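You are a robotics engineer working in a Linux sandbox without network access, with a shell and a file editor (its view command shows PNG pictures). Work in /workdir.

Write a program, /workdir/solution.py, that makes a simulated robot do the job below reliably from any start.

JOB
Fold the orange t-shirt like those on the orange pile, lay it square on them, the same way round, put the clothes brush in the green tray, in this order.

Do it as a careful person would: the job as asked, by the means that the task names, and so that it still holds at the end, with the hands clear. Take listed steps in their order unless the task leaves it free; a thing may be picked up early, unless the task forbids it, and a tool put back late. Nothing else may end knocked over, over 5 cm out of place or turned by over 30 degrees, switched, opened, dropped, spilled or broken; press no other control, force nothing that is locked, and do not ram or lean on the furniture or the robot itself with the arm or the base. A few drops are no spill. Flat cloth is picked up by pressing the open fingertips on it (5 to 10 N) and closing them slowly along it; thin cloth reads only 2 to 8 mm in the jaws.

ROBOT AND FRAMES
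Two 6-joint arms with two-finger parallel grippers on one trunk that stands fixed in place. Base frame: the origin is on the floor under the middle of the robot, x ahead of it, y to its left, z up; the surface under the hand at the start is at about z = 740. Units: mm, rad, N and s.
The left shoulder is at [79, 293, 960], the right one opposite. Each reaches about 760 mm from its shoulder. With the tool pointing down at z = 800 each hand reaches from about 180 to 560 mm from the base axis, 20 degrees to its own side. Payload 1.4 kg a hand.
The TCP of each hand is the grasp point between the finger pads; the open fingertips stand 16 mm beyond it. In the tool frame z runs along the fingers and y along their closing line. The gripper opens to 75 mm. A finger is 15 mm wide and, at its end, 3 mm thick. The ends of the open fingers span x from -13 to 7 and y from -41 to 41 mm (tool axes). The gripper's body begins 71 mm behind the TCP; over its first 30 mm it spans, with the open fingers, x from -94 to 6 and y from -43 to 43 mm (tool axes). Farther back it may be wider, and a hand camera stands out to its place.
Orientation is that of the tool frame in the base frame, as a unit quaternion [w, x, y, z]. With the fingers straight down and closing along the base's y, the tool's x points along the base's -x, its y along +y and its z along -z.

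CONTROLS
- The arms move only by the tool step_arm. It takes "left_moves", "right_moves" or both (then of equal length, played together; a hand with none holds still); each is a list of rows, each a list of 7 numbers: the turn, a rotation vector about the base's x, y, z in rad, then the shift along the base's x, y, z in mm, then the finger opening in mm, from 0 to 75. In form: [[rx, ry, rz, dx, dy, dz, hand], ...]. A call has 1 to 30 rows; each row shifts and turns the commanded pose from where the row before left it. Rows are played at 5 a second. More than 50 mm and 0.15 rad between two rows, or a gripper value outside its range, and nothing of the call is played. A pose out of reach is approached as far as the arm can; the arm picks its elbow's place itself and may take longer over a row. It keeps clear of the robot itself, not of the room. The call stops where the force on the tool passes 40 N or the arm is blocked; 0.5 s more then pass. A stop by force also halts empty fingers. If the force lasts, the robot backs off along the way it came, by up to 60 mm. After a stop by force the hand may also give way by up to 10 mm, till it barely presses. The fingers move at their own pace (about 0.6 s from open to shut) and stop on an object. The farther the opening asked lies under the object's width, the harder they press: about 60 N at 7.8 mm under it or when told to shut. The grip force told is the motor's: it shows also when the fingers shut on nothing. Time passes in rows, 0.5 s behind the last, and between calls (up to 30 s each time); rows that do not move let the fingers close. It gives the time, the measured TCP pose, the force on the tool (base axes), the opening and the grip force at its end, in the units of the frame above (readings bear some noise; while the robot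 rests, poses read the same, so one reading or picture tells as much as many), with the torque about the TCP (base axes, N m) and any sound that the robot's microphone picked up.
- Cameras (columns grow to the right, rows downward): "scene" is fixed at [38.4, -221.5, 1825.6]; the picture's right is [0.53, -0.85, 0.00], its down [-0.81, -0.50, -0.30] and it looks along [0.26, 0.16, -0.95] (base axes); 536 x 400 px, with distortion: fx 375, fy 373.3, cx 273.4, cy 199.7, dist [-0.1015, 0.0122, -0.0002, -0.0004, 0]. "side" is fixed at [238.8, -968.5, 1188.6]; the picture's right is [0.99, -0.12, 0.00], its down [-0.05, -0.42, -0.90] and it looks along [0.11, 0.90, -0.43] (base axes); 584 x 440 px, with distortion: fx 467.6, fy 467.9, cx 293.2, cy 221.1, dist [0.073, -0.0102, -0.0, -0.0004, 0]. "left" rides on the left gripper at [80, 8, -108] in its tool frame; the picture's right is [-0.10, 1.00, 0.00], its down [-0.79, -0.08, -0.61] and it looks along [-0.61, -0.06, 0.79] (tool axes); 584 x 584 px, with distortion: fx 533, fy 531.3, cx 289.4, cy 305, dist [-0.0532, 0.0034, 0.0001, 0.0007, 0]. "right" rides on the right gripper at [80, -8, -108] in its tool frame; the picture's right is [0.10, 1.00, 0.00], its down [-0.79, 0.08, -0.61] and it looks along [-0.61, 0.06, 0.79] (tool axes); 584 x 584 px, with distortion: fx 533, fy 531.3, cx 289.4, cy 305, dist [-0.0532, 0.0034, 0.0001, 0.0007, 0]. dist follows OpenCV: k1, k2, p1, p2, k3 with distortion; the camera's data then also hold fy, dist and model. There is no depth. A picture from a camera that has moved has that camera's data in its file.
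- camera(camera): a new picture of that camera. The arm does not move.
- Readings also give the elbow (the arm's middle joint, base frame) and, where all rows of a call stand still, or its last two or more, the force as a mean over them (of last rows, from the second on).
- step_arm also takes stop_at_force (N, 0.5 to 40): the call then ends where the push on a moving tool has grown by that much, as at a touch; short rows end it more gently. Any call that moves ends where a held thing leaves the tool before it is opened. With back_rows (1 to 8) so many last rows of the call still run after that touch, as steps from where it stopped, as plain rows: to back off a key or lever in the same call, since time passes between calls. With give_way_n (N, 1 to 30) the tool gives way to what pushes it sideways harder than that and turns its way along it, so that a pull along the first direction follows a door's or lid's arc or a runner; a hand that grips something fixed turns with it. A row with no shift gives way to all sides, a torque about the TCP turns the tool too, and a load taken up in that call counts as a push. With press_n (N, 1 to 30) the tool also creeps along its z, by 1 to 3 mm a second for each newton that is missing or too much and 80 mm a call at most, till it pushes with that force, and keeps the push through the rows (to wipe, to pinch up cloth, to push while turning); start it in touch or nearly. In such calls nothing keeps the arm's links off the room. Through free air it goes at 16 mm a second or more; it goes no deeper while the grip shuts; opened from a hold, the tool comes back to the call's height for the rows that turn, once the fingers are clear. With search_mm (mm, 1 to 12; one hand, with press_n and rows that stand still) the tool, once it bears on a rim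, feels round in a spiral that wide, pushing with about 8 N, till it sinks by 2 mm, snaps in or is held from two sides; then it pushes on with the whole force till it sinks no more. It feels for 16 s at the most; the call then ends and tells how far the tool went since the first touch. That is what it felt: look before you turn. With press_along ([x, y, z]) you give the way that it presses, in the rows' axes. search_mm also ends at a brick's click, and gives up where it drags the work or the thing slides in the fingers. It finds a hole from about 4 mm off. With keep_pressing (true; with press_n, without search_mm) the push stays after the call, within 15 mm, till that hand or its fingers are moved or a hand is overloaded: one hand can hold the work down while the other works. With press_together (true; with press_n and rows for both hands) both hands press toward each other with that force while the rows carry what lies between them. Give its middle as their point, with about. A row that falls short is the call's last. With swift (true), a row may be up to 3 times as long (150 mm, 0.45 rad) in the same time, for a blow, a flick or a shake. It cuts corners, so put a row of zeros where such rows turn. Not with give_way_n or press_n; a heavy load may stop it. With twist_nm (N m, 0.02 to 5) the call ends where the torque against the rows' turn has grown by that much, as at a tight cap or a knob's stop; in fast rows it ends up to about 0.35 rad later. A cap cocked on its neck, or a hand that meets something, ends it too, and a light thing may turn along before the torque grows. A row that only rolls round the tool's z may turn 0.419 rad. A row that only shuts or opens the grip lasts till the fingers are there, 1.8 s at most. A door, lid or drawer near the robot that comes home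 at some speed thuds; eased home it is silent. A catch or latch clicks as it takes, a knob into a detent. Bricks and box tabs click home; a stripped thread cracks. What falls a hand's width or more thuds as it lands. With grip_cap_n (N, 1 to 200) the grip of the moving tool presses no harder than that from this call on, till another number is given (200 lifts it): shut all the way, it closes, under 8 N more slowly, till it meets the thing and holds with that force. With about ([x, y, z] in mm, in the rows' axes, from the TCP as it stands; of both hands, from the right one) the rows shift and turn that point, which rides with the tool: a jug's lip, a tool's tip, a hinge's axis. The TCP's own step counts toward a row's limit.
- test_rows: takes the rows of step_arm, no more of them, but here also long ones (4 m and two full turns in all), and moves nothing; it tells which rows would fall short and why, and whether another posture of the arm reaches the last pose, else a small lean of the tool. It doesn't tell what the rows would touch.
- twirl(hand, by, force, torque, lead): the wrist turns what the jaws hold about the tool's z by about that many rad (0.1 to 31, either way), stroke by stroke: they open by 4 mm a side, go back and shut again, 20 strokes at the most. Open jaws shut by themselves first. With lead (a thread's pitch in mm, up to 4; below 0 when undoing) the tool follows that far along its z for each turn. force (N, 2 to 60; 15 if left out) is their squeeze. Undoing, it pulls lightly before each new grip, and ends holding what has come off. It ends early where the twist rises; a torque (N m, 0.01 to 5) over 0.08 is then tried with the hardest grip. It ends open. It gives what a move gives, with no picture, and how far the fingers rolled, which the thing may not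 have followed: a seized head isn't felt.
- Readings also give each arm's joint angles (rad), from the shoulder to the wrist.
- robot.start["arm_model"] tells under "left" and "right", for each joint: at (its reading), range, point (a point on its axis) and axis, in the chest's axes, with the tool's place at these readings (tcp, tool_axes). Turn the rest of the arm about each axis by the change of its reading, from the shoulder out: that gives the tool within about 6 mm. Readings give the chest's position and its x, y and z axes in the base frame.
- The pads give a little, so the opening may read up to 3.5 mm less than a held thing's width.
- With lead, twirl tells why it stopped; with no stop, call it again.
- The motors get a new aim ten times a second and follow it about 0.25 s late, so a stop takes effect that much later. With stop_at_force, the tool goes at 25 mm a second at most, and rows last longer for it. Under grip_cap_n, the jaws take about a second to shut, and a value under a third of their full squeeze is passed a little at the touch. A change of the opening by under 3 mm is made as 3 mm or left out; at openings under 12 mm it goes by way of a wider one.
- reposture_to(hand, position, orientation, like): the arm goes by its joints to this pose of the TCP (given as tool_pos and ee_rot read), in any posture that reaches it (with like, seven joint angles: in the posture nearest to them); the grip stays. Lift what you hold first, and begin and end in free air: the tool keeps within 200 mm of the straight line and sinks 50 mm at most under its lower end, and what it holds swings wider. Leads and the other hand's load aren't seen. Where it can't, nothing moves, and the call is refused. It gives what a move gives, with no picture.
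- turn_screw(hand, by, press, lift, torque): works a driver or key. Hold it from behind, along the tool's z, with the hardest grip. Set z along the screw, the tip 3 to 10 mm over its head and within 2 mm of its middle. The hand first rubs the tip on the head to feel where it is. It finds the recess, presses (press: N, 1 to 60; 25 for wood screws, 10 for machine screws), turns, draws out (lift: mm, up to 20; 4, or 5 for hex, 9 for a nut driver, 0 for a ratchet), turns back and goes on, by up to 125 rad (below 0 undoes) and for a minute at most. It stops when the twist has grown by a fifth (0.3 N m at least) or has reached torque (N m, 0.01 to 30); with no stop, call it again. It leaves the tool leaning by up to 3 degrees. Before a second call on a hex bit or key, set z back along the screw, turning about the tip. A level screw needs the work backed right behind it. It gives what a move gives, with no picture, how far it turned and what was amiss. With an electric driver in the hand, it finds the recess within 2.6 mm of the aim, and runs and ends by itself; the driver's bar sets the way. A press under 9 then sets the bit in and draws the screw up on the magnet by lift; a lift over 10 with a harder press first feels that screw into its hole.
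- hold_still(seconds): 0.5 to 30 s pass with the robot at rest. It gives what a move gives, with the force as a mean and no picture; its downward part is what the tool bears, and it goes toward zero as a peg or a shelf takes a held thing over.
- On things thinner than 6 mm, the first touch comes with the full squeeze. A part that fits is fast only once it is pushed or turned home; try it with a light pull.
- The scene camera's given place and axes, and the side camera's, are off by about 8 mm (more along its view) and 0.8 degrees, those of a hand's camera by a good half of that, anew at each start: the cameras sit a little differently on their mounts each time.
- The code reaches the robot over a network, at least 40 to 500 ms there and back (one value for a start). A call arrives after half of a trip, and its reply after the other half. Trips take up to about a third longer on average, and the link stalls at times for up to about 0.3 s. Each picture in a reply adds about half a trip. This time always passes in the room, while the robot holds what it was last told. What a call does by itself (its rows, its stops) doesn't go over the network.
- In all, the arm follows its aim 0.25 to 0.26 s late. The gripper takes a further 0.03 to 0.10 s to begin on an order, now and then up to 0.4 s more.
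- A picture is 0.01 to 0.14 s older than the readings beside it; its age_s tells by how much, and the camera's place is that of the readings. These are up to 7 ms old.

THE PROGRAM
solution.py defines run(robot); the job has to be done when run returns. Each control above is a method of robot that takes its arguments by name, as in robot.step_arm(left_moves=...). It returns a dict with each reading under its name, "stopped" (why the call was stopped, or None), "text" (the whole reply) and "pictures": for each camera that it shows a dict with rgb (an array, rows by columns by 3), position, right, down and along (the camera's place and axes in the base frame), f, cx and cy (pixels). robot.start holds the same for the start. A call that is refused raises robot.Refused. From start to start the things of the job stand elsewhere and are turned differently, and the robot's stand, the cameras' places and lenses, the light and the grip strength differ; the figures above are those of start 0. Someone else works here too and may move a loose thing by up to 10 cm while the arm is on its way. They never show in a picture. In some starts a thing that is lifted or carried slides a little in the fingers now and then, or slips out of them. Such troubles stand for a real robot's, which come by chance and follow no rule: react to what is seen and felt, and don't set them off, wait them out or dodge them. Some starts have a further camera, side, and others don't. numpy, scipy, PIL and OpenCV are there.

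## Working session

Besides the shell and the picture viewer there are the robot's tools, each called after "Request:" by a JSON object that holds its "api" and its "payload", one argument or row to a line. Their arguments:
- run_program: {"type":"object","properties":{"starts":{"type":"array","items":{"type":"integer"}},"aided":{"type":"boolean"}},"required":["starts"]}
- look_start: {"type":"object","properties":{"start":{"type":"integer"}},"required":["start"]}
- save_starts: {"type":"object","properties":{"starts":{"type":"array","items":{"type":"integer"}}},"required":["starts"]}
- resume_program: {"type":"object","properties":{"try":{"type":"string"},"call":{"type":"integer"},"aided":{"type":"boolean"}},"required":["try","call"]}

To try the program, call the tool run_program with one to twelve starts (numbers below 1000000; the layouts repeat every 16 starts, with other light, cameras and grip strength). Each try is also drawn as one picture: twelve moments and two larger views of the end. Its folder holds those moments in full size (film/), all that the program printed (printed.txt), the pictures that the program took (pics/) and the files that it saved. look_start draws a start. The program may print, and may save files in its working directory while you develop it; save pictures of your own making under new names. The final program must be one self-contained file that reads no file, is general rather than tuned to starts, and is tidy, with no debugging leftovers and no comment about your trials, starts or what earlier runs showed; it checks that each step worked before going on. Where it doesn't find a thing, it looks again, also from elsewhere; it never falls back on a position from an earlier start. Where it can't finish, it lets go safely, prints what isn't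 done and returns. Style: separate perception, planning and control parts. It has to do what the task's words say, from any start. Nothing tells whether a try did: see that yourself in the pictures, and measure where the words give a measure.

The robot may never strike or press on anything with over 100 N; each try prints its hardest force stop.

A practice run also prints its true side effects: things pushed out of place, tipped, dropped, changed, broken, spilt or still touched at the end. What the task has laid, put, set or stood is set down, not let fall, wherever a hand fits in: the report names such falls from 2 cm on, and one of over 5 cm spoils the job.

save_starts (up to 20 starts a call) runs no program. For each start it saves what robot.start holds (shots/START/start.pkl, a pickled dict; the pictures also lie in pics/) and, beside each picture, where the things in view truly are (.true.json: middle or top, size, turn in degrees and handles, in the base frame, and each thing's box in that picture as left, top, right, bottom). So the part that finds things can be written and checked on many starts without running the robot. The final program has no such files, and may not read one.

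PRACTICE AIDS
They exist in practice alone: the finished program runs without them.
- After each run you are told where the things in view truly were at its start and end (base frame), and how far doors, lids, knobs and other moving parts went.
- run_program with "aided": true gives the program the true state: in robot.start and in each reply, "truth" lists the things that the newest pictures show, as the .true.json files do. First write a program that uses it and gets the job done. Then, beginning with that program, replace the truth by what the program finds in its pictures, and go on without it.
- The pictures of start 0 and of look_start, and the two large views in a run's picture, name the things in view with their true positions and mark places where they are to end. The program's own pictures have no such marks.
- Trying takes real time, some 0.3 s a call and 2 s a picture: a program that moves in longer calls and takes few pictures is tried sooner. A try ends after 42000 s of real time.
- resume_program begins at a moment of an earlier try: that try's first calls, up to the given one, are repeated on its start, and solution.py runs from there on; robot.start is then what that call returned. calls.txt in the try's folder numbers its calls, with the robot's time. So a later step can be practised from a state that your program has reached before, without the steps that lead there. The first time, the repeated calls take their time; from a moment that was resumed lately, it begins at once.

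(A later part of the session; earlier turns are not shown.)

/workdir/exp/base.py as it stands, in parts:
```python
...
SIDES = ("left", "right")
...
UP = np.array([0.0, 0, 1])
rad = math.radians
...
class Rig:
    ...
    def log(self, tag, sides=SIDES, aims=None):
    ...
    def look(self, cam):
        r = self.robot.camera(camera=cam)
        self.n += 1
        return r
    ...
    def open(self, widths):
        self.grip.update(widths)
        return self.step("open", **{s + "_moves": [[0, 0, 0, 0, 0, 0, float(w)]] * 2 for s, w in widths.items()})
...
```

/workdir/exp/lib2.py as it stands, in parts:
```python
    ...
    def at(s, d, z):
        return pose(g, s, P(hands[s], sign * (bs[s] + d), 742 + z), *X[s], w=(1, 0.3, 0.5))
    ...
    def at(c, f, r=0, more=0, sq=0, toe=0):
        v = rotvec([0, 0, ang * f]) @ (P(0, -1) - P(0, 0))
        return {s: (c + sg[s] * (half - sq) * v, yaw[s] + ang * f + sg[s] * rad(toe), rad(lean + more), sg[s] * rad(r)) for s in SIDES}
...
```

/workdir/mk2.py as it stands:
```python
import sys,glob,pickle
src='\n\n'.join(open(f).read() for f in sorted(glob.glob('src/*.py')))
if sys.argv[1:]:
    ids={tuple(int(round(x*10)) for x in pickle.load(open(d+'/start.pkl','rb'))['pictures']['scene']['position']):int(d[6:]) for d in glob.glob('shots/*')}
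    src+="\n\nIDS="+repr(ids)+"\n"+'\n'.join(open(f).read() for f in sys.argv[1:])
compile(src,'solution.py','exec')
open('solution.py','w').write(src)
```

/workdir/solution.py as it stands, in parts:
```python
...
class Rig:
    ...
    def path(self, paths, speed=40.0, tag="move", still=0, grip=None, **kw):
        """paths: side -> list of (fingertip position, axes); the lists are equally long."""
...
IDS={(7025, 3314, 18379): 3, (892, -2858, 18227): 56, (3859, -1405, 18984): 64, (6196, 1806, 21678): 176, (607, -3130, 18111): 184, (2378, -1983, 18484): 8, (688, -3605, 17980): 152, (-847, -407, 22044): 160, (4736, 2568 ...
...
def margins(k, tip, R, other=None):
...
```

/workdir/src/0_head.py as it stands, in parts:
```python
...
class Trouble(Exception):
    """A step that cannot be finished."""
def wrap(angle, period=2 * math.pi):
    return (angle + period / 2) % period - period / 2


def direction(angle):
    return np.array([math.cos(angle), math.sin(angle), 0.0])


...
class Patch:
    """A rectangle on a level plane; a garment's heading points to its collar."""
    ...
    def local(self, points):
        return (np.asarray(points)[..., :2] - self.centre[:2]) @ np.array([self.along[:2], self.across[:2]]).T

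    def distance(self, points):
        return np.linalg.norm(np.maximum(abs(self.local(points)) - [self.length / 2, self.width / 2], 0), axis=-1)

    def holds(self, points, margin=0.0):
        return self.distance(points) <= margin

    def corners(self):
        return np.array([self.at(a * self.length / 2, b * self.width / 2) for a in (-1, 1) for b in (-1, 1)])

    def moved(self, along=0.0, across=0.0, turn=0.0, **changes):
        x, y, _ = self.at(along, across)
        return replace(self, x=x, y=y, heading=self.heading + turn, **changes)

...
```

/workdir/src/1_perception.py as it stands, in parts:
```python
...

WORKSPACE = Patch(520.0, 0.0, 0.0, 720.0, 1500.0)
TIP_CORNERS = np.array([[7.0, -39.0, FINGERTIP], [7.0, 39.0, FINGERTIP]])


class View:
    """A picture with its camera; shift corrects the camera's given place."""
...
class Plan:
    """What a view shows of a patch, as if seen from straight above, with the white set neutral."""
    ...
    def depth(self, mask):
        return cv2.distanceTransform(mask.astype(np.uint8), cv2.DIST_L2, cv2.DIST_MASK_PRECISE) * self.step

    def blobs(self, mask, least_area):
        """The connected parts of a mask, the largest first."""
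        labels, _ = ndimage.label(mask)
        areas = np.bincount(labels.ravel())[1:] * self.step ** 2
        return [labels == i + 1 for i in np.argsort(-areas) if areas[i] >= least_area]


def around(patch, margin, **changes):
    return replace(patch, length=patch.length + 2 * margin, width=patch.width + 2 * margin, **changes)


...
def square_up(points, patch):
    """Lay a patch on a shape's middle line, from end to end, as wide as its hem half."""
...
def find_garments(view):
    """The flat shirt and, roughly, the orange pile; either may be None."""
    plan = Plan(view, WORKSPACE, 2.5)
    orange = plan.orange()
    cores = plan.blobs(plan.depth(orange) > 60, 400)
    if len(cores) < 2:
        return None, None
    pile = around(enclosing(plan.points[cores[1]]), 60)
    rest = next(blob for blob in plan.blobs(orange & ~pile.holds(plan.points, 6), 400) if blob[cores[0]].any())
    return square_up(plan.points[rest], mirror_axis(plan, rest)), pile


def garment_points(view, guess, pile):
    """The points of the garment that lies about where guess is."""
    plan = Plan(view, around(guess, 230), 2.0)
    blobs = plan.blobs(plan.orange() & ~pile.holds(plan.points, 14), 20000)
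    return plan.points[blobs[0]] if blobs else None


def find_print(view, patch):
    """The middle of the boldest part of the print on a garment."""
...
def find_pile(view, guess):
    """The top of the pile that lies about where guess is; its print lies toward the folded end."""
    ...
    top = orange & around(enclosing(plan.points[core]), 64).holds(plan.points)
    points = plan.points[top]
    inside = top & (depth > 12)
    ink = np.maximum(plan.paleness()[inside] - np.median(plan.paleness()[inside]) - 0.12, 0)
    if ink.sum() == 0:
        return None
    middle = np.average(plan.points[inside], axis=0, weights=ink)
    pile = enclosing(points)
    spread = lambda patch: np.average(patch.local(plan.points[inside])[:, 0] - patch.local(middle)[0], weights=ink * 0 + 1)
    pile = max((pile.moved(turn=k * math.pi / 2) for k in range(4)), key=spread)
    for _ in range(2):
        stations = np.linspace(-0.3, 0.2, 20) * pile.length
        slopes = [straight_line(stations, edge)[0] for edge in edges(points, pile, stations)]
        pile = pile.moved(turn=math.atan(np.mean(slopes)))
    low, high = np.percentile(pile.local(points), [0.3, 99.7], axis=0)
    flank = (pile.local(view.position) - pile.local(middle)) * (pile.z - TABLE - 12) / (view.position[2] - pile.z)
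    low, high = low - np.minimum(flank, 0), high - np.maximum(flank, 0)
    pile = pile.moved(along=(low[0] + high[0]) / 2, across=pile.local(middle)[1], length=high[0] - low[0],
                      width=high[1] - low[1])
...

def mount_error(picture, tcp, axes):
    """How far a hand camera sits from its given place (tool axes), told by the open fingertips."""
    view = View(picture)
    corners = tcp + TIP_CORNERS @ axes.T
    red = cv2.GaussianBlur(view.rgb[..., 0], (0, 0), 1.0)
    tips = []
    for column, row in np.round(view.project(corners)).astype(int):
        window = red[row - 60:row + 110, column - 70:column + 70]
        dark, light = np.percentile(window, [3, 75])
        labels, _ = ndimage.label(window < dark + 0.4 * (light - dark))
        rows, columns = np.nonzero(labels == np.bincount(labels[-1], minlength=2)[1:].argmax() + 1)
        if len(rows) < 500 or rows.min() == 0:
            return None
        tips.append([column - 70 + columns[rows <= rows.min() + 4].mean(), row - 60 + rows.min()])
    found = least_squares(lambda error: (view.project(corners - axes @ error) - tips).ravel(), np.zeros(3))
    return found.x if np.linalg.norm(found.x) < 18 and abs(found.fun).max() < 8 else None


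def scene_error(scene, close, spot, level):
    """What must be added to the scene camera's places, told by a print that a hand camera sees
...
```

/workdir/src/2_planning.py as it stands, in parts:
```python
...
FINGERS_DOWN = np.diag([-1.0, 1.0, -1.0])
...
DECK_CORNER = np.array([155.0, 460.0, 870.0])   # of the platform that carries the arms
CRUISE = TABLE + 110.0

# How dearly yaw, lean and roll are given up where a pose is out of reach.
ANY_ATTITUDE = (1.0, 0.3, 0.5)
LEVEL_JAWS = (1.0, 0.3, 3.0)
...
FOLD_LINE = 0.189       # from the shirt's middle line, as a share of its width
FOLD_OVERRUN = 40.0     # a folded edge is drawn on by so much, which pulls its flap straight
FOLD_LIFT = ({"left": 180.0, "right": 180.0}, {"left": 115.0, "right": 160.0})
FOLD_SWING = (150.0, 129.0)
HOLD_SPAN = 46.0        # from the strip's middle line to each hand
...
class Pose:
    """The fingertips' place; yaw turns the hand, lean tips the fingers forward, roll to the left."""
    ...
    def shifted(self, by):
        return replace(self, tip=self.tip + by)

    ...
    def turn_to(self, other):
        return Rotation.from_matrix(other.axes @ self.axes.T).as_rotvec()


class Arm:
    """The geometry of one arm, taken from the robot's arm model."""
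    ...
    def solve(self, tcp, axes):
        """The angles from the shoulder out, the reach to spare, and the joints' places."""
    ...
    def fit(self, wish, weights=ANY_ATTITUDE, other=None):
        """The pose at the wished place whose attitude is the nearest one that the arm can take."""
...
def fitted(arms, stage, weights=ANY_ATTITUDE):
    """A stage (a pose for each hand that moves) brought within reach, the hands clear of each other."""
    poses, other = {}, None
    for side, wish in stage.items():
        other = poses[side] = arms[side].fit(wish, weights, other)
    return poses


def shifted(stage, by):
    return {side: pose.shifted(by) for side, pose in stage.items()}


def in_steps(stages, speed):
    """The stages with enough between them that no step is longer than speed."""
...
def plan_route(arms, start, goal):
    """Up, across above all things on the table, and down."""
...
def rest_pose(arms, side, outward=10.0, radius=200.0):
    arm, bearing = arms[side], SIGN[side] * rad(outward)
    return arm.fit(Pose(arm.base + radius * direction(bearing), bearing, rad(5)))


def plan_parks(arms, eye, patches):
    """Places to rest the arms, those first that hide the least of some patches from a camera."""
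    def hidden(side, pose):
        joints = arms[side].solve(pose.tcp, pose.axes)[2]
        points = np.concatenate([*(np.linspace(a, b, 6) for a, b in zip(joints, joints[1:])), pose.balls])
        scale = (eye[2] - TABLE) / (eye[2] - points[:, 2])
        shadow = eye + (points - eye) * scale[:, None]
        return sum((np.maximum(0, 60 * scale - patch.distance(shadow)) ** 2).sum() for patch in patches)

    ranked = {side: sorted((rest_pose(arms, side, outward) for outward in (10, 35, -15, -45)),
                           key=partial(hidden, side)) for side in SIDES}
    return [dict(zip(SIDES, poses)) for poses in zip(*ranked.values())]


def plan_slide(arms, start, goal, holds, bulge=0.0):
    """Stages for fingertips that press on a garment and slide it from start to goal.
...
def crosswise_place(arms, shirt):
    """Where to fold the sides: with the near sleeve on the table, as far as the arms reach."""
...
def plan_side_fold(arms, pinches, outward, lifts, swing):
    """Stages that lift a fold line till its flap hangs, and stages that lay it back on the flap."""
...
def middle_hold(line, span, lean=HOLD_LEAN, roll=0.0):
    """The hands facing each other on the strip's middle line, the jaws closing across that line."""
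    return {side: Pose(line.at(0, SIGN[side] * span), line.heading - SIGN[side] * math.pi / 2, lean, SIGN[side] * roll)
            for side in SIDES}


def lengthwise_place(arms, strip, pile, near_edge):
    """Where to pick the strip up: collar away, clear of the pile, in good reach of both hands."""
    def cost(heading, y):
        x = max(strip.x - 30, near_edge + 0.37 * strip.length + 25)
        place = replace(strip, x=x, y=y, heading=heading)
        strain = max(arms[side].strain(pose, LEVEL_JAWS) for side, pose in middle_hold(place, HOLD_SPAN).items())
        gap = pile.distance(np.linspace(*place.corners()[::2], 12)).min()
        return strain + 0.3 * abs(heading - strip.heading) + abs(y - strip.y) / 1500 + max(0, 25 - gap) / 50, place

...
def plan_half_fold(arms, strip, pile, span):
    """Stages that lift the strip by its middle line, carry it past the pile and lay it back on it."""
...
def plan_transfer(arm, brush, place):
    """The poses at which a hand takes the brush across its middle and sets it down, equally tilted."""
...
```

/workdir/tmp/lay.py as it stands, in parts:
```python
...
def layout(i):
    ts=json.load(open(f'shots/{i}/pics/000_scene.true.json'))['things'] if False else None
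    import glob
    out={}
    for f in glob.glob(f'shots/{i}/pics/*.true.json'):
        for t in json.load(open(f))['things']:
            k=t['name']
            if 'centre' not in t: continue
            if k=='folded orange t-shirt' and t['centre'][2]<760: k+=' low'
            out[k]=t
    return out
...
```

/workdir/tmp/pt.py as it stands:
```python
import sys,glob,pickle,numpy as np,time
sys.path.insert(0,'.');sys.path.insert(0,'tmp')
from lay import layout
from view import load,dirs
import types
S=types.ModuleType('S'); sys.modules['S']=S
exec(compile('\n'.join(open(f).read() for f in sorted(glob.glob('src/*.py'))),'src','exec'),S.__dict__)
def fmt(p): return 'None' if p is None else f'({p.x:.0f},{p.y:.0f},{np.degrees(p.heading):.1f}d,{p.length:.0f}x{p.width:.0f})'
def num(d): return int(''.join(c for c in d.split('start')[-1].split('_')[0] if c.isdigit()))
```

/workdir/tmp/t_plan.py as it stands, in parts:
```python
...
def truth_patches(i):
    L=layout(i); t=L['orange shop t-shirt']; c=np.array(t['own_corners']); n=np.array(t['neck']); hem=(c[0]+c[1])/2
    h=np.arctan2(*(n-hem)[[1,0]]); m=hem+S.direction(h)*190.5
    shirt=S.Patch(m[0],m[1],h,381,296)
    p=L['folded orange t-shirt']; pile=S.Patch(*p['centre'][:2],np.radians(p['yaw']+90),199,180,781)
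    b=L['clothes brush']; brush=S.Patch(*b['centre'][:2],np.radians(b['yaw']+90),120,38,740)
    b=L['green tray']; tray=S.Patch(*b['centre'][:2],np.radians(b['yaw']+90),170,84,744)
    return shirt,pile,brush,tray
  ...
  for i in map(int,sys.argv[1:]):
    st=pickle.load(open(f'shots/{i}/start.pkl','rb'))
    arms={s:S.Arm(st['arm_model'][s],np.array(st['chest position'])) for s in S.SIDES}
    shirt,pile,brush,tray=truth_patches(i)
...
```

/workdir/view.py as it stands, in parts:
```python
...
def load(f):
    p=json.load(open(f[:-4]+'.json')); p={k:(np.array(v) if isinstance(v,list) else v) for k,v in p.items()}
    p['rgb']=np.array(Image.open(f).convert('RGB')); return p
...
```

```bash
cd /workdir && python3 - <<'E'
s=open('/workdir/tmp/lay.py').read()
s=s.replace("            if 'centre' not in t: continue\n","            if 'centre' not in t: t['centre']=t['top']\n")
open('/workdir/tmp/lay.py','w').write(s)
E
python3 tmp/t_plan.py 0 3 4 6 7 8 9 14 15
```

```text
0 (477,35,-178.1d,381x296) cw (507,20,-90.0d,381x296) slide 8 [-57  18   3] [-21  10   0] [31 10  0] [67 21 -5]
   fold [-90   0   0] [90  0  0] top [-90  10  17] [ 89  15 -18] end [-90   0   0] [90  0  0] 8
   fold [-90   0   0] [90  0  0] top [-90   0   0] [90  0  0] end [-90   1   1] [90  3 -3] 8
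   lw (477,20,-20.0d,381x150) 8 [-90  10   0] [-12  10   0] [-20  10   0] [58 28 -4] hold [-110   34    0] [70 34  0]
   half [8, 8, 2, 5] beyond 159 [-103   56    6] [70 56  0] [-76  56  35] [ 86  51 -35] [-77  36  32] [77 31 -4] cpu 0.7
3 (577,185,-178.1d,381x296) cw (532,170,-90.0d,381x296) slide 8 [-38  37   8] [-9 14  2] [50 10  0] [ 77  41 -14]
   fold [-90   0   0] [90  7  0] top [-91  -1  19] [ 88  39 -25] end [-90   0   0] [90  7  0] 8
   fold [-90   0   0] [88 31 -1] top [-90   0   0] [88 31 -1] end [-90   0   1] [87 39 -6] 8
   lw (552,170,-20.0d,381x150) 5 [-90  10   0] [-1 24  4] [-20  10   0] [ 88  40 -57] hold [-109   21    1] [70 40  0]
   half [7, 8, 8, 35] beyond 159 [-90  55  16] [69 57 -1] [-84  57  40] [ 94  56 -35] [-86  34  35] [ 94  34 -35] cpu 1.1
4 (577,-15,-178.1d,381x296) cw (532,-30,-90.0d,381x296) slide 8 [-59  45  13] [-29  10   0] [28 10  0] [58 23 -5]
   fold [-90   0   0] [90  0  0] top [-90  17  23] [ 90  11 -21] end [-90   0   0] [90  0  0] 8
   fold [-90   4   0] [90  0  0] top [-90   4   0] [90  0  0] end [-90  10   7] [90  4 -5] 8
   lw (552,-30,0.0d,381x150) 8 [-90  10   0] [-27  10   0] [ 0 10  0] [ 61  47 -12] hold [-90  34   0] [90 34  0]
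   half [8, -6, -5, 6] beyond 99 [-87  57   3] [87 57 -3] [-78  76  94] [ 80  52 -35] [-91  40  41] [ 80  29 -34] cpu 1.7
6 (577,85,-178.1d,381x296) cw (532,70,-90.0d,381x296) slide 8 [-49  39  10] [-19  10   0] [39 10  0] [69 30 -8]
   fold [-90   0   0] [90  0  0] top [-91   3  21] [ 90  22 -24] end [-90   0   0] [90  0  0] 8
   fold [-90   0   0] [90 13  0] top [-90   0   0] [90 13  0] end [-90   2   3] [90 19 -7] 8
   lw (552,70,-10.0d,381x150) 7 [-90  10   0] [-14  12   1] [-10  10   0] [ 66  47 -28] hold [-100   34    0] [80 34  0]
   half [8, 5, 6, 8] beyond 130 [-91  57   9] [80 56  0] [-91  56  89] [ 82  56 -35] [-98  34  35] [ 82  34 -35] cpu 1.3
7 (477,185,-178.1d,381x296) cw (447,170,-90.0d,381x296) slide 8 [-37  14   1] [-3 10  0] [51 10  0] [85 24 -6]
   fold [-90   0   0] [90  0  0] top [-90  -1   3] [ 90  25 -15] end [-90   0   0] [90  0  0] 8
   fold [-90   0   0] [90  4  0] top [-90   0   0] [90  4  0] end [-90   0   0] [90 11 -4] 8
   lw (452,170,-20.0d,381x150) 8 [-90  10   0] [ 4 10  0] [-20  10   0] [73 44 -9] hold [-110   34    0] [70 34  0]
   half [7, 8, 8, 27] beyond 160 [-95  53  11] [70 56  0] [-83  56  35] [ 97  56 -35] [-83  34  35] [ 97  34 -35] cpu 0.6
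8 (427,35,-178.1d,381x296) cw (457,20,-90.0d,381x296) slide 8 [-58  10   0] [-18   6   0] [30 10  0] [70 10  0]
   fold [-90   0   0] [90  0  0] top [-89   2   9] [ 90   9 -10] end [-90   0   0] [90  0  0] 8
   fold [-90   0   0] [90  0  0] top [-90   0   0] [90  0  0] end [-90   0   0] [90  0  0] 35
   lw (427,20,-20.0d,381x150) 8 [-90  10   0] [-9 10  0] [-20   7   0] [61 18 -2] hold [-110   34    0] [70 34  0]
   half [8, 8, 4, 7] beyond 160 [-107   56    3] [70 56  0] [-92  58  39] [ 77  53 -35] [-101   36   22] [81 25 -8] cpu 0.5
9 (577,135,-178.1d,381x296) cw (532,120,-90.0d,381x296) slide 8 [-43  38   9] [-14  10   0] [44 10  0] [ 73  35 -11]
   fold [-90   0   0] [90  0  0] top [-91   3  20] [ 89  28 -26] end [-90   0   0] [90  0  0] 8
   fold [-90   0   0] [89 22  0] top [-90   0   0] [89 22  0] end [-90   0   2] [89 29 -7] 8
   lw (552,120,-10.0d,381x150) 7 [-90  10   0] [-10  17   2] [-10  10   0] [ 77  43 -48] hold [-100   34    0] [80 38  0]
   half [8, 8, 8, 35] beyond 160 [-89  57  10] [79 57 -1] [-86  57  38] [ 93  56 -35] [-87  34  35] [ 93  34 -35] cpu 1.4
14 (427,135,-178.1d,381x296) cw (457,120,-90.0d,381x296) slide 8 [-44  10   0] [-7  4  0] [44 10  0] [81 20 -5]
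   fold [-90   0   0] [90  0  0] top [-90   0   5] [ 90  19 -14] end [-90   0   0] [90  0  0] 8
   fold [-90   0   0] [90  0  0] top [-90   0   0] [90  0  0] end [-90   0   0] [90  5 -3] 8
   lw (427,120,-20.0d,381x150) 8 [-90  10   0] [ 0 10  0] [-20   7   0] [70 31 -5] hold [-110   34    0] [70 34  0]
   half [7, 8, 6, 6] beyond 160 [-100   54    8] [70 56  0] [-83  56  35] [ 94  55 -35] [-98  37  18] [ 96  32 -23] cpu 0.6
15 (477,-15,-178.1d,381x296) cw (507,-30,-90.0d,381x296) slide 8 [-63  22   4] [-27  10   0] [25 10  0] [61 18 -3]
   fold [-90   0   0] [90  0  0] top [-86  36  12] [ 90  10 -17] end [-90   0   0] [90  0  0] 8
   fold [-90   0   0] [90  0  0] top [-90   0   0] [90  0  0] end [-90   4   4] [90  0  0] 8
   lw (477,-30,-20.0d,381x150) 8 [-90  10   0] [-17  10   0] [-20  10   0] [53 23 -3] hold [-110   34    0] [70 34  0]
   half [8, 7, 7, 5] beyond 150 [-104   57    6] [70 56  0] [-92  63  83] [ 77  52 -35] [-89  35  35] [ 65  37 -26] cpu 1.0
```

```bash
cd /workdir && cat > src/3_control.py <<'E'
# ---------------------------------------------------------------------------- control

MOST_ROWS = 30


class Rig:
    """Moves the hands through stages and keeps the latest readings."""

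    def __init__(self, robot):
        self.robot = robot
        self.reading = robot.start
        chest = np.array(robot.start["chest position"], float)
        self.arms = {side: Arm(robot.start["arm_model"][side], chest) for side in SIDES}
        self.opening = {side: OPEN for side in SIDES}

    def pose(self, side):
        w, x, y, z = self.reading[f"{side}_ee_rot"]
        axes = Rotation.from_quat([x, y, z, w]).as_matrix()
        tip = np.array(self.reading[f"{side}_tool_pos"]) + FINGERTIP * axes[:, 2]
        yaw, roll, back = Rotation.from_matrix(axes @ FINGERS_DOWN).as_euler("ZXY")
        bearing = self.arms[side].bearing(tip)
        return Pose(tip, bearing + wrap(yaw - bearing), -back, roll)

    def stage(self, sides=SIDES):
        return {side: self.pose(side) for side in sides}

    def width(self, side):
        return self.reading[f"{side}_width"]

    def off(self, stage):
        return max(np.linalg.norm(self.pose(side).tip - pose.tip) for side, pose in stage.items())

    def picture(self, camera):
        return self.robot.camera(camera=camera)["pictures"][camera]

    def play(self, rows, **options):
        moves = {f"{side}_moves": np.array(rows[side], float).tolist() for side in rows}
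        self.reading = self.robot.step_arm(**moves, **options)
        return self.reading["stopped"]

    def grip(self, openings, rows=2, **options):
        self.opening.update(openings)
        return self.play({side: [[0] * 6 + [opening]] * rows for side, opening in openings.items()}, **options)

    def follow(self, stages, speed=40.0, pause=0, **options):
        """Move through the stages, going on from where a call fell short; gives the reason of a stop."""
        sides = list(stages[0])
        steps = in_steps([self.stage(sides), *stages], speed) + stages[-1:] * pause
        setbacks = 0
        while len(steps) > 1:
            part, steps = steps[:MOST_ROWS + 1], steps[min(MOST_ROWS, len(steps) - 1):]
            rows = {side: [[*a[side].turn_to(b[side]), *(b[side].tcp - a[side].tcp), self.opening[side]]
                           for a, b in zip(part, part[1:])] for side in sides}
            if self.play(rows, **options):
                return self.reading["stopped"]
            if self.off(part[-1]) > 40:
                setbacks += 1
                if setbacks > 4:
                    raise Trouble("an arm cannot go where it is needed")
                reached = min(range(len(part)), key=lambda i: self.off(part[i]))
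                steps = in_steps([self.stage(sides), *part[reached + 1 + setbacks:-1], *steps], speed)
        return None

    def move(self, stages, speed=40.0, pause=0, **options):
        stopped = self.follow(stages, speed, pause, **options)
        if stopped:
            raise Trouble(stopped)

    def travel(self, goal, openings=None, speed=42.0):
        self.opening.update(openings or {})
        self.move(plan_route(self.arms, self.stage(goal), goal), speed)

    def rise(self, sides, height=70.0):
        here = self.stage(sides)
        self.move([fitted(self.arms, shifted(here, UP * height * share)) for share in (0.35, 1.0)], 25.0)

    def press(self, sides, force, rows=5):
        self.grip({side: self.opening[side] for side in sides}, rows, press_n=force, press_along=[0, 0, -1])

    def slide(self, stages, force):
        """Press the fingertips on cloth and draw it through the stages."""
        self.move([shifted(stages[0], UP * 6)])
        self.press(SIDES, force)
        sunk = {side: UP * (self.pose(side).tip[2] - stages[0][side].tip[2]) for side in SIDES}
        stages = [{side: pose.shifted(sunk[side]) for side, pose in stage.items()} for stage in stages[1:]]
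        self.move(stages, 12.0, 3, press_n=force, press_along=[0, 0, -1])
        self.rise(SIDES)

    def pinch(self, stage, force):
        """Press the open fingertips on cloth and close them along it; gives the thickness held."""
        self.move([shifted(stage, UP * 5)])
        opening = max(self.opening[side] for side in stage)
        widths = [opening, *np.arange(opening, 0, -5), 0, 0, 0]
        self.opening.update({side: 0.0 for side in stage})
        for _ in range(4):
            if not self.play({side: [[0] * 6 + [width] for width in widths] for side in stage},
                             press_n=force, press_along=[0, 0, -1]):
                break
            widths = [width for width in widths if width < max(map(self.width, stage)) or width == 0]
        return min(map(self.width, stage))
E
cat > src/4_job.py <<'E'
# ---------------------------------------------------------------------------- the job

TWO_LAYERS = 2.3        # least width of a pinch that holds front and back of the shirt
FOUR_LAYERS = 4.0
BRUSH_TOP = TABLE + 28.0
TRAY_FLOOR = TABLE + 4.0
TRAY_RIM = TABLE + 14.0


class Job:
    def __init__(self, robot):
        self.rig = Rig(robot)
        self.arms = self.rig.arms
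        self.scene = robot.start["pictures"]["scene"]
        self.middle_shift = np.zeros(3)     # corrections of the scene camera's place,
        self.pile_shift = np.zeros(3)       # as found at the shirt and at the pile
        self.flat = self.pile = None

    # ---- looking

    def views(self, patches, shift):
        """Views of some patches: by the scene camera with the arms out of its way, then by the hands."""
        for park in plan_parks(self.arms, np.array(self.scene["position"]), patches):
            if self.rig.off(park) > 20:
                self.rig.travel(park)
            self.scene = self.rig.picture("scene")
            yield View(self.scene, shift)
        for outward in (-45, -15, 15):
            self.rig.travel({side: rest_pose(self.arms, side, outward).shifted(UP * 100) for side in SIDES})
            for side in SIDES:
                yield View(self.rig.picture(side))

    def find(self, name, finder, patches, shift):
        for view in self.views(patches, shift):
            found = finder(view)
            if found is not None:
                return found
        raise Trouble(f"the {name} is not to be seen")

    def disturbed(self, patch, colour):
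        """Whether something of a colour near a patch has left its place since the last look."""
        return has_moved(View(self.scene), View(self.rig.picture("scene")), around(patch, 130), colour)

    def touch_print(self, side, spot, yaw, leeway):
        """Rest the open fingers on a print; gives the touched spot and what corrects the scene camera there."""
        pose = self.arms[side].fit(Pose(spot, yaw, rad(10)), LEVEL_JAWS)
        self.rig.travel({side: pose.shifted(UP * leeway)}, {side: OPEN})
        self.rig.press([side], 3, 4 + round(leeway / 3))
        picture, pose = self.rig.picture(side), self.rig.pose(side)
        self.rig.rise([side])
        mount = mount_error(picture, pose.tcp, pose.axes)
        close = View(picture, 0.0 if mount is None else pose.axes @ mount)
        return pose.tip, scene_error(View(self.scene), close, pose.tip, max(CLOTH, pose.tip[2] - 2))

    def find_garment(self, guess):
        def finder(view):
            points = garment_points(view, guess, self.pile)
            return None if points is None else square_up(points, guess)

        return self.find("shirt", finder, [around(guess, 40), self.pile], self.middle_shift)

    def survey(self):
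        """Find the shirt and the pile, and tie the scene camera to the hands by touching their prints."""
        rough = []
        for _ in range(2):
            rough = self.find("shirt with its pile", find_garments, rough or [FIRST_LOOK], self.middle_shift)
        self.flat, self.pile = rough
        view = View(self.scene)
        self.pile = find_pile(view, replace(self.pile, z=TABLE + 40)) or self.pile
        _, shift = self.touch_print("left", find_print(view, self.flat), 0.0, 10)
        if shift is not None:
            self.middle_shift = self.pile_shift = shift
        view = View(self.scene, self.middle_shift)
        self.rig.travel({"left": rest_pose(self.arms, "left")})
        self.pile = find_pile(view, self.pile) or self.pile
        spot, shift = self.touch_print("right", find_print(view, self.pile), self.pile.heading, 15)
        if shift is not None:
            self.pile_shift = shift
        self.pile = replace(self.pile, z=spot[2] - 2)
        self.pile = find_pile(View(self.scene, self.pile_shift), self.pile) or self.pile
        self.flat = find_garments(view)[0]

    # ---- the shirt

    def approach(self, garment, stage_for, openings):
        """Bring the hands over a garment, anew if it is moved meanwhile; gives where it lies."""
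        for _ in range(3):
            self.rig.travel(shifted(stage_for(garment), UP * 30), openings)
            if not self.disturbed(garment, Plan.orange):
                break
            garment = self.find_garment(garment)
        return garment

    def slide(self, garment, goal, holds_on, openings, bulge=0.0):
        """Slide a garment over the table till it lies near enough at goal."""
        for _ in range(3):
            garment = self.approach(garment, lambda it: plan_slide(self.arms, it, goal, holds_on(it))[0], openings)
            self.rig.slide(plan_slide(self.arms, garment, goal, holds_on(garment), bulge), 4)
            garment = self.find_garment(goal)
            if abs(wrap(garment.heading - goal.heading)) < rad(12) and np.linalg.norm(garment.centre - goal.centre) < 40:
                return garment
            bulge = 0.0
        raise Trouble("the shirt does not slide into place")

    def take(self, garment, stage_for, opening, force, thickness):
        """Pinch all layers of a garment with both hands; gives where it lay and the pinch's poses."""
        def pinches(it):
            return fitted(self.arms, stage_for(it), LEVEL_JAWS)

        for attempt in range(3):
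            garment = self.approach(garment, pinches, dict.fromkeys(SIDES, opening + 8 * attempt))
            if self.rig.pinch(pinches(garment), force + 2 * attempt) >= thickness:
                return garment, pinches(garment)
            self.rig.grip(dict.fromkeys(SIDES, opening), press_n=4, press_along=[0, 0, -1])
            self.rig.rise(SIDES)
            garment = self.find_garment(garment)
        raise Trouble("the fingers get no hold of the shirt")

    def fold_sides(self, shirt):
        """Fold the near and the far side under; gives the strip."""
        line = FOLD_LINE * self.flat.width
        for sign, lifts, swing in zip((-1, 1), FOLD_LIFT, FOLD_SWING):
            shirt, pinches = self.take(shirt, partial(fold_pinches, across=sign * line), 45, 9, TWO_LAYERS)
            lift, lay = plan_side_fold(self.arms, pinches, sign * shirt.across, lifts, swing)
            self.rig.move(lift, 30.0, 2)
            self.rig.move(lay, 16.0)
            self.rig.grip(dict.fromkeys(SIDES, 30.0))
            self.rig.rise(SIDES)
            shirt = shirt.moved(across=sign * FOLD_OVERRUN)
            seen = self.find_garment(shirt)
        return seen

    def lay_on_pile(self, strip):
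        """Lift the strip by its middle line and lay it on the pile."""
        self.pile = self.find("pile", partial(find_pile, guess=self.pile), [around(strip, 40), self.pile], self.pile_shift)
        strip, _ = self.take(strip, lambda it: middle_hold(replace(it, z=CLOTH + 5), HOLD_SPAN), 55, 10, FOUR_LAYERS)
        span = np.linalg.norm(self.rig.pose("left").tip - self.rig.pose("right").tip) / 2
        lift, carry, lay, leave = plan_half_fold(self.arms, strip, self.pile, span)
        self.rig.move(lift, 25.0)
        self.rig.move(carry, 22.0, 3)
        self.rig.move(lay, 14.0)
        self.rig.grip(dict.fromkeys(SIDES, 30.0))
        self.rig.move(leave, 20.0)

    def stack_shirt(self):
        self.survey()
        shirt = self.slide(self.flat, crosswise_place(self.arms, self.flat), shirt_holds, dict.fromkeys(SIDES, 0.0), 10.0)
        strip = self.fold_sides(shirt)
        goal = lengthwise_place(self.arms, strip, self.pile, self.flat.corners()[:, 0].min())
        self.lay_on_pile(self.slide(strip, goal, strip_holds, {"left": OPEN, "right": 0.0}))

    # ---- the brush

    def find_brush(self, region, shift):
        return self.find("brush", partial(find_brush, region=replace(WORKSPACE, z=BRUSH_TOP)), [region], shift)

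    def close_look(self, side, finder, patch):
        """A thing as the camera of the hand above it sees it."""
        picture, pose = self.rig.picture(side), self.rig.pose(side)
        mount = mount_error(picture, pose.tcp, pose.axes)
        return finder(View(picture, 0.0 if mount is None else pose.axes @ mount), around(patch, 130))

    def take_brush(self, side, brush, place):
        """Take the brush across its middle; gives the pose that sets it down at place, or None."""
        for _ in range(3):
            pick, drop = plan_transfer(self.arms[side], replace(brush, z=TABLE), place)[1]
            self.rig.travel({side: pick.shifted(UP * 60 - 25 * direction(pick.yaw))}, {side: OPEN})
            seen = self.close_look(side, find_brush, brush)
            if seen is None and self.disturbed(brush, Plan.wooden):
                return None
            brush, before = seen or brush, brush
            if np.linalg.norm(brush.centre - before.centre) < 25:
                break
        pick, drop = plan_transfer(self.arms[side], replace(brush, z=TABLE), place)[1]
        self.rig.move([{side: pick.shifted(UP * 35)}])
        if not self.rig.follow([{side: pick}], 8.0, stop_at_force=18):
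            self.rig.grip({side: 0.0}, 4, grip_cap_n=35)
        if 20 < self.rig.width(side) < 55:
            return drop
        self.rig.grip({side: OPEN})
        self.rig.rise([side])
        return None

    def carry_brush(self, side, brush, place):
        """Take the brush, carry it to place and set it down; it is looked for anew after a slip."""
        drop = self.take_brush(side, brush, place)
        if drop is None:
            return
        held = self.rig.width(side)
        self.rig.follow(plan_route(self.arms, self.rig.stage([side]), {side: drop.shifted(UP * 40)}), 30.0)
        if self.rig.width(side) > held / 2:
            self.rig.follow([{side: drop.shifted(UP * 5)}], 8.0, stop_at_force=18)
            self.rig.press([side], 3)
            self.rig.grip({side: held + 14})
        self.rig.rise([side])

    def stow_brush(self):
        near_edge = self.flat.corners()[:, 0].min()
        relay = Patch(max(near_edge + 70, 330), max(0.0, self.pile.y + 220), 0.0, 120.0, 40.0, TABLE)
        expected = Patch(self.flat.x - 100, self.flat.y + 330, 0.0, 300.0, 250.0)
        for _ in range(8):
            brush = self.find_brush(expected, self.middle_shift)
            if brush.y > relay.y + 60:
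                self.carry_brush("left", brush, relay)
                expected = relay
                continue
            tray = self.find("tray", partial(find_tray, region=replace(WORKSPACE, z=TRAY_RIM)),
                             [expected, self.pile.moved(across=-170)], self.pile_shift)
            if tray.holds(brush.corners(), 6).all():
                return
            self.carry_brush("right", brush, replace(tray, z=TRAY_FLOOR))
            expected = tray
        raise Trouble("the brush does not get into the tray")

    def let_go(self):
        self.rig.grip(dict.fromkeys(SIDES, OPEN))
        self.rig.travel({side: rest_pose(self.arms, side) for side in SIDES})


def run(robot):
    job = Job(robot)
    steps = {"folding the shirt onto the pile": job.stack_shirt, "putting the brush in the tray": job.stow_brush}
    try:
        for name in list(steps):
            steps[name]()
            del steps[name]
    except (Trouble, robot.Refused) as trouble:
        print(f"Not done: {'; '.join(steps)} ({trouble}).")
        job.let_go()
E
python3 - <<'E'
p='/workdir/src/1_perception.py'
s=open(p).read()
s=s.replace('''WORKSPACE = Patch(520.0, 0.0, 0.0, 720.0, 1500.0)
''','''WORKSPACE = Patch(520.0, 0.0, 0.0, 720.0, 1500.0)
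FIRST_LOOK = Patch(480.0, 0.0, 0.0, 450.0, 700.0)
''')
s=s.replace('''    if len(cores) < 2:
        return None, None
''','''    if len(cores) < 2:
        return None
''').replace('''"""The flat shirt and, roughly, the orange pile; either may be None."""''','''"""The flat shirt and, roughly, the orange pile."""''')
s=s.replace('''    spread = lambda patch: np.average(patch.local(plan.points[inside])[:, 0] - patch.local(middle)[0], weights=ink * 0 + 1)
    pile = max((pile.moved(turn=k * math.pi / 2) for k in range(4)), key=spread)
''','''    collarward = plan.points[inside].mean(0) - middle
    pile = max((pile.moved(turn=k * math.pi / 2) for k in range(4)), key=lambda patch: patch.along @ collarward)
''')
s=s.replace('''def mount_error(''','''def has_moved(before, now, region, colour):
    """Whether a colour shows where it did not before; what the arms hide counts for nothing."""
    earlier, later = Plan(before, region, 2.5), Plan(now, region, 2.5)
    return bool(later.blobs(colour(later) & (earlier.depth(~colour(earlier)) > 6), 300))


def mount_error(''')
open(p,'w').write(s)
p='/workdir/src/2_planning.py'
s=open(p).read()
s=s.replace('''        gap = pile.distance(np.linspace(*place.corners()[::2], 12)).min()
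''','''        strain += 0.3 * max(0, np.linalg.norm((place.at(0.33 * strip.length, 0) - arms["right"].base)[:2]) - 640) / 50
        gap = pile.distance(np.linspace(*place.corners()[::2], 12)).min()
''')
open(p,'w').write(s)
E
cat > exp/dbg.py <<'E'
import os, time, pickle
_run = run
class Spy:
    """Logs calls; hides the truth from the program."""
    def __init__(self, robot):
        self.robot, self.Refused = robot, robot.Refused
        self.start = dict(robot.start)
        self.truth = {t["name"] + ("" if "size" not in t or t.get("centre", [0, 0, 999])[2] > 760 or "folded" not in t["name"] else " low"): t for t in self.start.get("truth", [])}
        self.log = open("log.txt", "a"); self.n = 0; self.cpu = time.process_time()
    def say(self, *a):
        self.log.write(" ".join(map(str, a)) + "\n"); self.log.flush()
    def where(self):
        import sys
        f = sys._getframe(2); out = []
        while f and f.f_code.co_name != "run":
            out.append(f.f_code.co_name); f = f.f_back
        return "<".join(n for n in out if n not in ("play", "follow", "move", "picture", "views", "find", "wrapped"))[:44]
    def step_arm(self, **kw):
        cpu = time.process_time() - self.cpu
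        r = self.robot.step_arm(**kw); self.n += 1
        self.cpu = time.process_time()
        out = f"[{self.n}] {self.where()} t={r['clock']} cpu={cpu:.1f}" + (f" STOP={r['stopped'][:90]}" if r["stopped"] else "")
        for s in SIDES:
            if s + "_moves" in kw:
                w, x, y, z = r[s + "_ee_rot"]; R = Rotation.from_quat([x, y, z, w]).as_matrix()
                e = np.degrees(Rotation.from_matrix(R @ FINGERS_DOWN).as_euler("ZXY"))
                out += f" | {s[0]}{len(kw[s + '_moves'])} {np.round(np.array(r[s + '_tool_pos']) + 16 * R[:, 2]).astype(int)} {np.round([e[0], -e[2], e[1]]).astype(int)} F={np.round(r[s + '_wrist_force']).astype(int)} w={r[s + '_width']}"
        notes = [l for l in r["text"].split("\n") if l.strip() and not l.startswith(("clock", "left_", "right_", "chest", "left joints", "right joints", "stopped in", "truth"))]
        self.say(out + ("\n      NOTE " + " / ".join(notes)[:300] if notes else ""))
        return r
    def camera(self, camera):
        r = self.robot.camera(camera=camera); self.n += 1
        self.say(f"[{self.n}] camera {camera} {self.where()}")
        for t in r.get("truth", []):
            if t["name"] == "orange shop t-shirt" and camera == "scene":
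                self.say({k: v for k, v in t.items() if k not in ("corners", "box")})
            if t["name"] == "clothes brush":
                self.say("   brush", t["centre"], t["yaw"], t["tilt"])
        return r

def _fmt(p):
    if isinstance(p, Patch): return f"({p.x:.0f},{p.y:.0f},{p.z:.0f} {math.degrees(p.heading):.1f}d {p.length:.0f}x{p.width:.0f})"
    if isinstance(p, (tuple, list)): return " ".join(map(_fmt, p))
    if isinstance(p, np.ndarray): return str(np.round(p, 1))
    return str(p) if p is None or isinstance(p, (bool, float)) else ""

def _watch(spy, name):
    f = getattr(Job, name)
    def wrapped(self, *a, **k):
        out = f(self, *a, **k)
        spy.say("   >", name, a[0] if a and isinstance(a[0], str) else "", _fmt(out))
        return out
    setattr(Job, name, wrapped)

def run(robot):
    spy = Spy(robot)
    sid = IDS.get(tuple(int(round(x * 10)) for x in robot.start["pictures"]["scene"]["position"]), -1) if "pictures" in robot.start and "scene" in robot.start["pictures"] else -1
    for name in ("find", "touch_print", "disturbed", "close_look"):
        _watch(spy, name)
    if "vary" in globals():
        vary(sid, spy)
    try:
        (globals().get("main") or _run)(spy)
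    except Exception:
        import traceback
        print(traceback.format_exc()[-900:])
    if any(k == "side" for k in robot.start.get("pictures", {})):
        spy.camera("side")
E
```

```text
(no output)
```

```bash
cd /workdir && python3 mk2.py exp/dbg.py && (python3 -m pyflakes solution.py 2>/dev/null || echo nopyflakes) && python3 - <<'E'
import sys; sys.path.insert(0,'tmp')
from t_plan import *
# parks: how much of each thing stays hidden, for every saved camera
import os
for d in sorted(glob.glob('shots/*'),key=lambda d:int(d[6:])):
    i=int(d[6:]); st=pickle.load(open(d+'/start.pkl','rb'))
    arms={s:S.Arm(st['arm_model'][s],np.array(st['chest position'])) for s in S.SIDES}
    shirt,pile,brush,tray=truth_patches(i%16); eye=st['pictures']['scene']['position']
    def gap(park,patches):
        g=1e9
        for side,pose in park.items():
            j=arms[side].solve(pose.tcp,pose.axes)[2]
            pts=np.concatenate([*(np.linspace(a,b,6) for a,b in zip(j,j[1:])),pose.balls])
            sc=(eye[2]-740)/(eye[2]-pts[:,2]); sh=eye+(pts-eye)*sc[:,None]
            g=min(g,min((p.distance(sh)-35*sc).min() for p in patches))
        return round(g)
    out=[]
    for ps in ([S.replace(shirt,width=400),pile],[S.Patch(shirt.x+10,shirt.y-15,0,400,400),pile],[brush],[tray]):
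        park=S.plan_parks(arms,eye,ps)[0]
        out.append((gap(park,ps[:1]),gap(park,ps[-1:]),[round(np.degrees(p.yaw)) for p in park.values()]))
    print(i,eye.round(),out)
print([(p.tip.round(),np.degrees(p.attitude).round(),arms['left'].margins(p).min().round()) for p in [S.rest_pose(arms,'left',o) for o in (35,10,-15,-45)]])
E
```

```text
nopyflakes
0 [  38. -222. 1826.] [(214, -25, [10, -35]), (209, -25, [10, -35]), (46, 46, [10, -10]), (88, 88, [10, 15])]
1 [ 126.  -93. 1840.] [(132, 93, [10, -35]), (142, 93, [10, -35]), (161, 161, [35, -10]), (37, 37, [10, -35])]
2 [ 260.  112. 2221.] [(35, 133, [10, -35]), (45, 133, [10, -35]), (103, 103, [35, -10]), (49, 49, [10, -35])]
3 [ 702.  331. 1838.] [(153, 326, [10, -10]), (158, 326, [10, -10]), (247, 247, [10, -10]), (266, 266, [10, -10])]
4 [ 703. -116. 1847.] [(229, 151, [10, -10]), (218, 151, [10, -10]), (179, 179, [10, -10]), (206, 206, [10, -10])]
5 [ 474.  257. 1849.] [(63, 79, [10, -10]), (72, 79, [10, -10]), (43, 43, [10, -10]), (131, 131, [10, -35])]
6 [ 277.  -53. 1858.] [(142, 37, [10, -10]), (151, 37, [10, -10]), (63, 63, [10, -10]), (98, 98, [10, -35])]
7 [ 698.  -42. 1812.] [(91, 148, [10, -10]), (101, 148, [10, -10]), (133, 133, [10, -10]), (103, 103, [10, -10])]
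8 [ 238. -198. 1848.] [(204, 11, [10, -35]), (212, 11, [10, -35]), (35, 35, [10, -10]), (93, 93, [10, 15])]
9 [ 555.  374. 1774.] [(97, 259, [10, -10]), (103, 259, [10, -10]), (139, 139, [10, -10]), (222, 222, [10, -10])]
10 [ 415. -187. 1862.] [(226, 100, [10, -35]), (237, 100, [10, -35]), (85, 85, [10, -10]), (66, 66, [10, -35])]
11 [  33.   39. 2188.] [(116, 46, [35, -10]), (126, 46, [35, -10]), (89, 89, [-15, -10]), (57, 57, [10, -35])]
12 [ 487.  155. 1832.] [(118, 77, [10, -10]), (129, 77, [10, -10]), (85, 85, [10, -10]), (51, 51, [10, -10])]
13 [ 549.  406. 1841.] [(90, 207, [35, -10]), (101, 207, [35, -10]), (161, 161, [10, -10]), (131, 131, [10, -10])]
14 [  77. -152. 1810.] [(95, 108, [10, -35]), (107, 108, [10, -35]), (73, 73, [35, -10]), (48, 48, [10, 45])]
15 [ 557. -183. 1844.] [(258, 81, [10, -35]), (247, 81, [10, -35]), (205, 205, [10, -10]), (54, 54, [10, -10])]
16 [ 435.  195. 1837.] [(89, 46, [10, -10]), (99, 46, [10, -10]), (119, 119, [35, -10]), (117, 117, [10, -35])]
24 [ 502.  -42. 1814.] [(171, 98, [10, -35]), (181, 98, [10, -35]), (143, 143, [35, -10]), (50, 50, [10, 15])]
32 [ 608.  143. 2177.] [(96, 135, [10, -35]), (106, 135, [10, -35]), (133, 133, [35, -10]), (80, 80, [10, -35])]
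40 [  96. -317. 1816.] [(154, -42, [10, -35]), (143, -42, [10, -35]), (78, 78, [10, -10]), (141, 141, [10, 15])]
48 [ 404.   28. 1870.] [(150, 113, [10, -35]), (161, 113, [10, -35]), (157, 157, [35, -10]), (51, 51, [10, -35])]
56 [  89. -286. 1823.] [(173, -28, [10, -35]), (163, -28, [10, -35]), (68, 68, [10, -10]), (127, 127, [10, 15])]
64 [ 386. -140. 1898.] [(190, 64, [10, -35]), (200, 64, [10, -35]), (49, 49, [10, -10]), (99, 99, [10, 15])]
72 [ 140. -248. 1837.] [(197, -10, [10, -35]), (186, -10, [10, -35]), (52, 52, [10, -10]), (112, 112, [10, 15])]
80 [  59. -221. 1831.] [(213, -28, [10, -35]), (214, -28, [10, -35]), (50, 50, [10, -10]), (93, 93, [10, 15])]
88 [ 238. -242. 1841.] [(216, -6, [10, -35]), (206, -6, [10, -35]), (47, 47, [10, -10]), (110, 110, [10, 15])]
96 [ 439.  102. 2212.] [(103, 100, [10, -35]), (113, 100, [10, -35]), (108, 108, [35, -10]), (48, 48, [10, 15])]
104 [ -54. -311. 1783.] [(87, -65, [10, -35]), (76, -65, [10, -35]), (101, 101, [10, -10]), (124, 124, [10, 15])]
112 [ 109.   77. 2208.] [(92, 39, [10, -35]), (102, 39, [10, -35]), (58, 58, [35, -10]), (131, 131, [10, 45])]
120 [  52. -215. 1831.] [(186, -7, [10, -35]), (175, -7, [10, -35]), (53, 53, [10, -10]), (80, 80, [10, 15])]
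128 [ 607. -177. 1819.] [(232, 119, [10, -35]), (243, 119, [10, -35]), (136, 136, [10, -10]), (69, 69, [10, -10])]
136 [ 125. -331. 1815.] [(157, -45, [10, -35]), (146, -45, [10, -35]), (80, 80, [10, -10]), (147, 147, [10, 15])]
144 [  97. -121. 2241.] [(144, -11, [10, -35]), (154, -11, [10, -35]), (99, 99, [35, -10]), (87, 87, [10, 15])]
152 [  69. -360. 1798.] [(111, -64, [10, -35]), (100, -64, [10, -35]), (96, 96, [10, -10]), (159, 159, [10, 15])]
160 [ -85.  -41. 2204.] [(124, 7, [10, -35]), (135, 7, [10, -35]), (52, 52, [35, -10]), (102, 102, [10, 45])]
168 [ 120. -196. 1844.] [(201, 10, [10, -35]), (191, 10, [10, -35]), (38, 38, [10, -10]), (76, 76, [10, 15])]
176 [ 620.  181. 2168.] [(86, 142, [10, -35]), (97, 142, [10, -35]), (127, 127, [35, -10]), (90, 90, [10, -35])]
184 [  61. -313. 1811.] [(144, -52, [10, -35]), (134, -52, [10, -35]), (80, 80, [10, -10]), (138, 138, [10, 15])]
[(array([224., 415., 960.]), array([35.,  5.,  0.]), np.float64(50.0)), (array([257., 335., 960.]), array([10.,  5.,  0.]), np.float64(50.0)), (array([253., 248., 960.]), array([-15.,   5.,   0.]), np.float64(50.0)), (array([201., 158., 960.]), array([-45.,   5.,   0.]), np.float64(50.0))]
```

```bash
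cd /workdir && python3 - <<'E'
p='/workdir/src/2_planning.py'
s=open(p).read()
s=s.replace('''CRUISE = TABLE + 110.0
''','''CRUISE = TABLE + 110.0
PARK_BEARINGS = {"left": (10, 35, -15, -45), "right": (10, 35, 60, 80, -15, -45)}   # degrees outward; a wall is left
''')
s=s.replace("for outward in (10, 35, -15, -45)),","for outward in PARK_BEARINGS[side]),")
open(p,'w').write(s)
E
python3 mk2.py exp/dbg.py; python3 - <<'E'
import sys; sys.path.insert(0,'tmp')
from t_plan import *
for i in (0,8,40,56,72,80,88,104,120,136,144,152,160,184):
    st=pickle.load(open(f'shots/{i}/start.pkl','rb'))
    arms={s:S.Arm(st['arm_model'][s],np.array(st['chest position'])) for s in S.SIDES}
    shirt,pile,brush,tray=truth_patches(i%16); eye=st['pictures']['scene']['position']
    def gap(park,patches):
        g=1e9
        for side,pose in park.items():
            j=arms[side].solve(pose.tcp,pose.axes)[2]
            pts=np.concatenate([*(np.linspace(a,b,6) for a,b in zip(j,j[1:])),pose.balls])
            sc=(eye[2]-740)/(eye[2]-pts[:,2]); sh=eye+(pts-eye)*sc[:,None]
            g=min(g,min((p.distance(sh)-35*sc).min() for p in patches))
        return round(g)
    ps=[S.replace(shirt,width=400),pile]
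    park=S.plan_parks(arms,eye,ps)[0]
    print(i,gap(park,ps[:1]),gap(park,ps[-1:]),[round(np.degrees(p.yaw)) for p in park.values()],end=' | ')
print([(p.tip.round(),np.degrees(p.attitude).round(),arms['right'].margins(p).min().round()) for p in [S.rest_pose(arms,'right',o) for o in (60,80)]])
E
```

```text
0 214 79 [10, -60] | 8 204 119 [10, -60] | 40 180 51 [10, -60] | 56 186 60 [10, -60] | 72 207 87 [10, -60] | 80 213 82 [10, -60] | 88 217 104 [10, -60] | 104 50 -13 [10, -80] | 120 189 60 [10, -60] | 136 190 56 [10, -60] | 144 144 98 [10, -60] | 152 137 88 [10, -80] | 160 124 91 [10, -60] | 184 140 85 [10, -80] | [(array([ 160., -473.,  960.]), array([-60.,   5.,   0.]), np.float64(51.0)), (array([  95., -497.,  960.]), array([-80.,   5.,   0.]), np.float64(51.0))]
```

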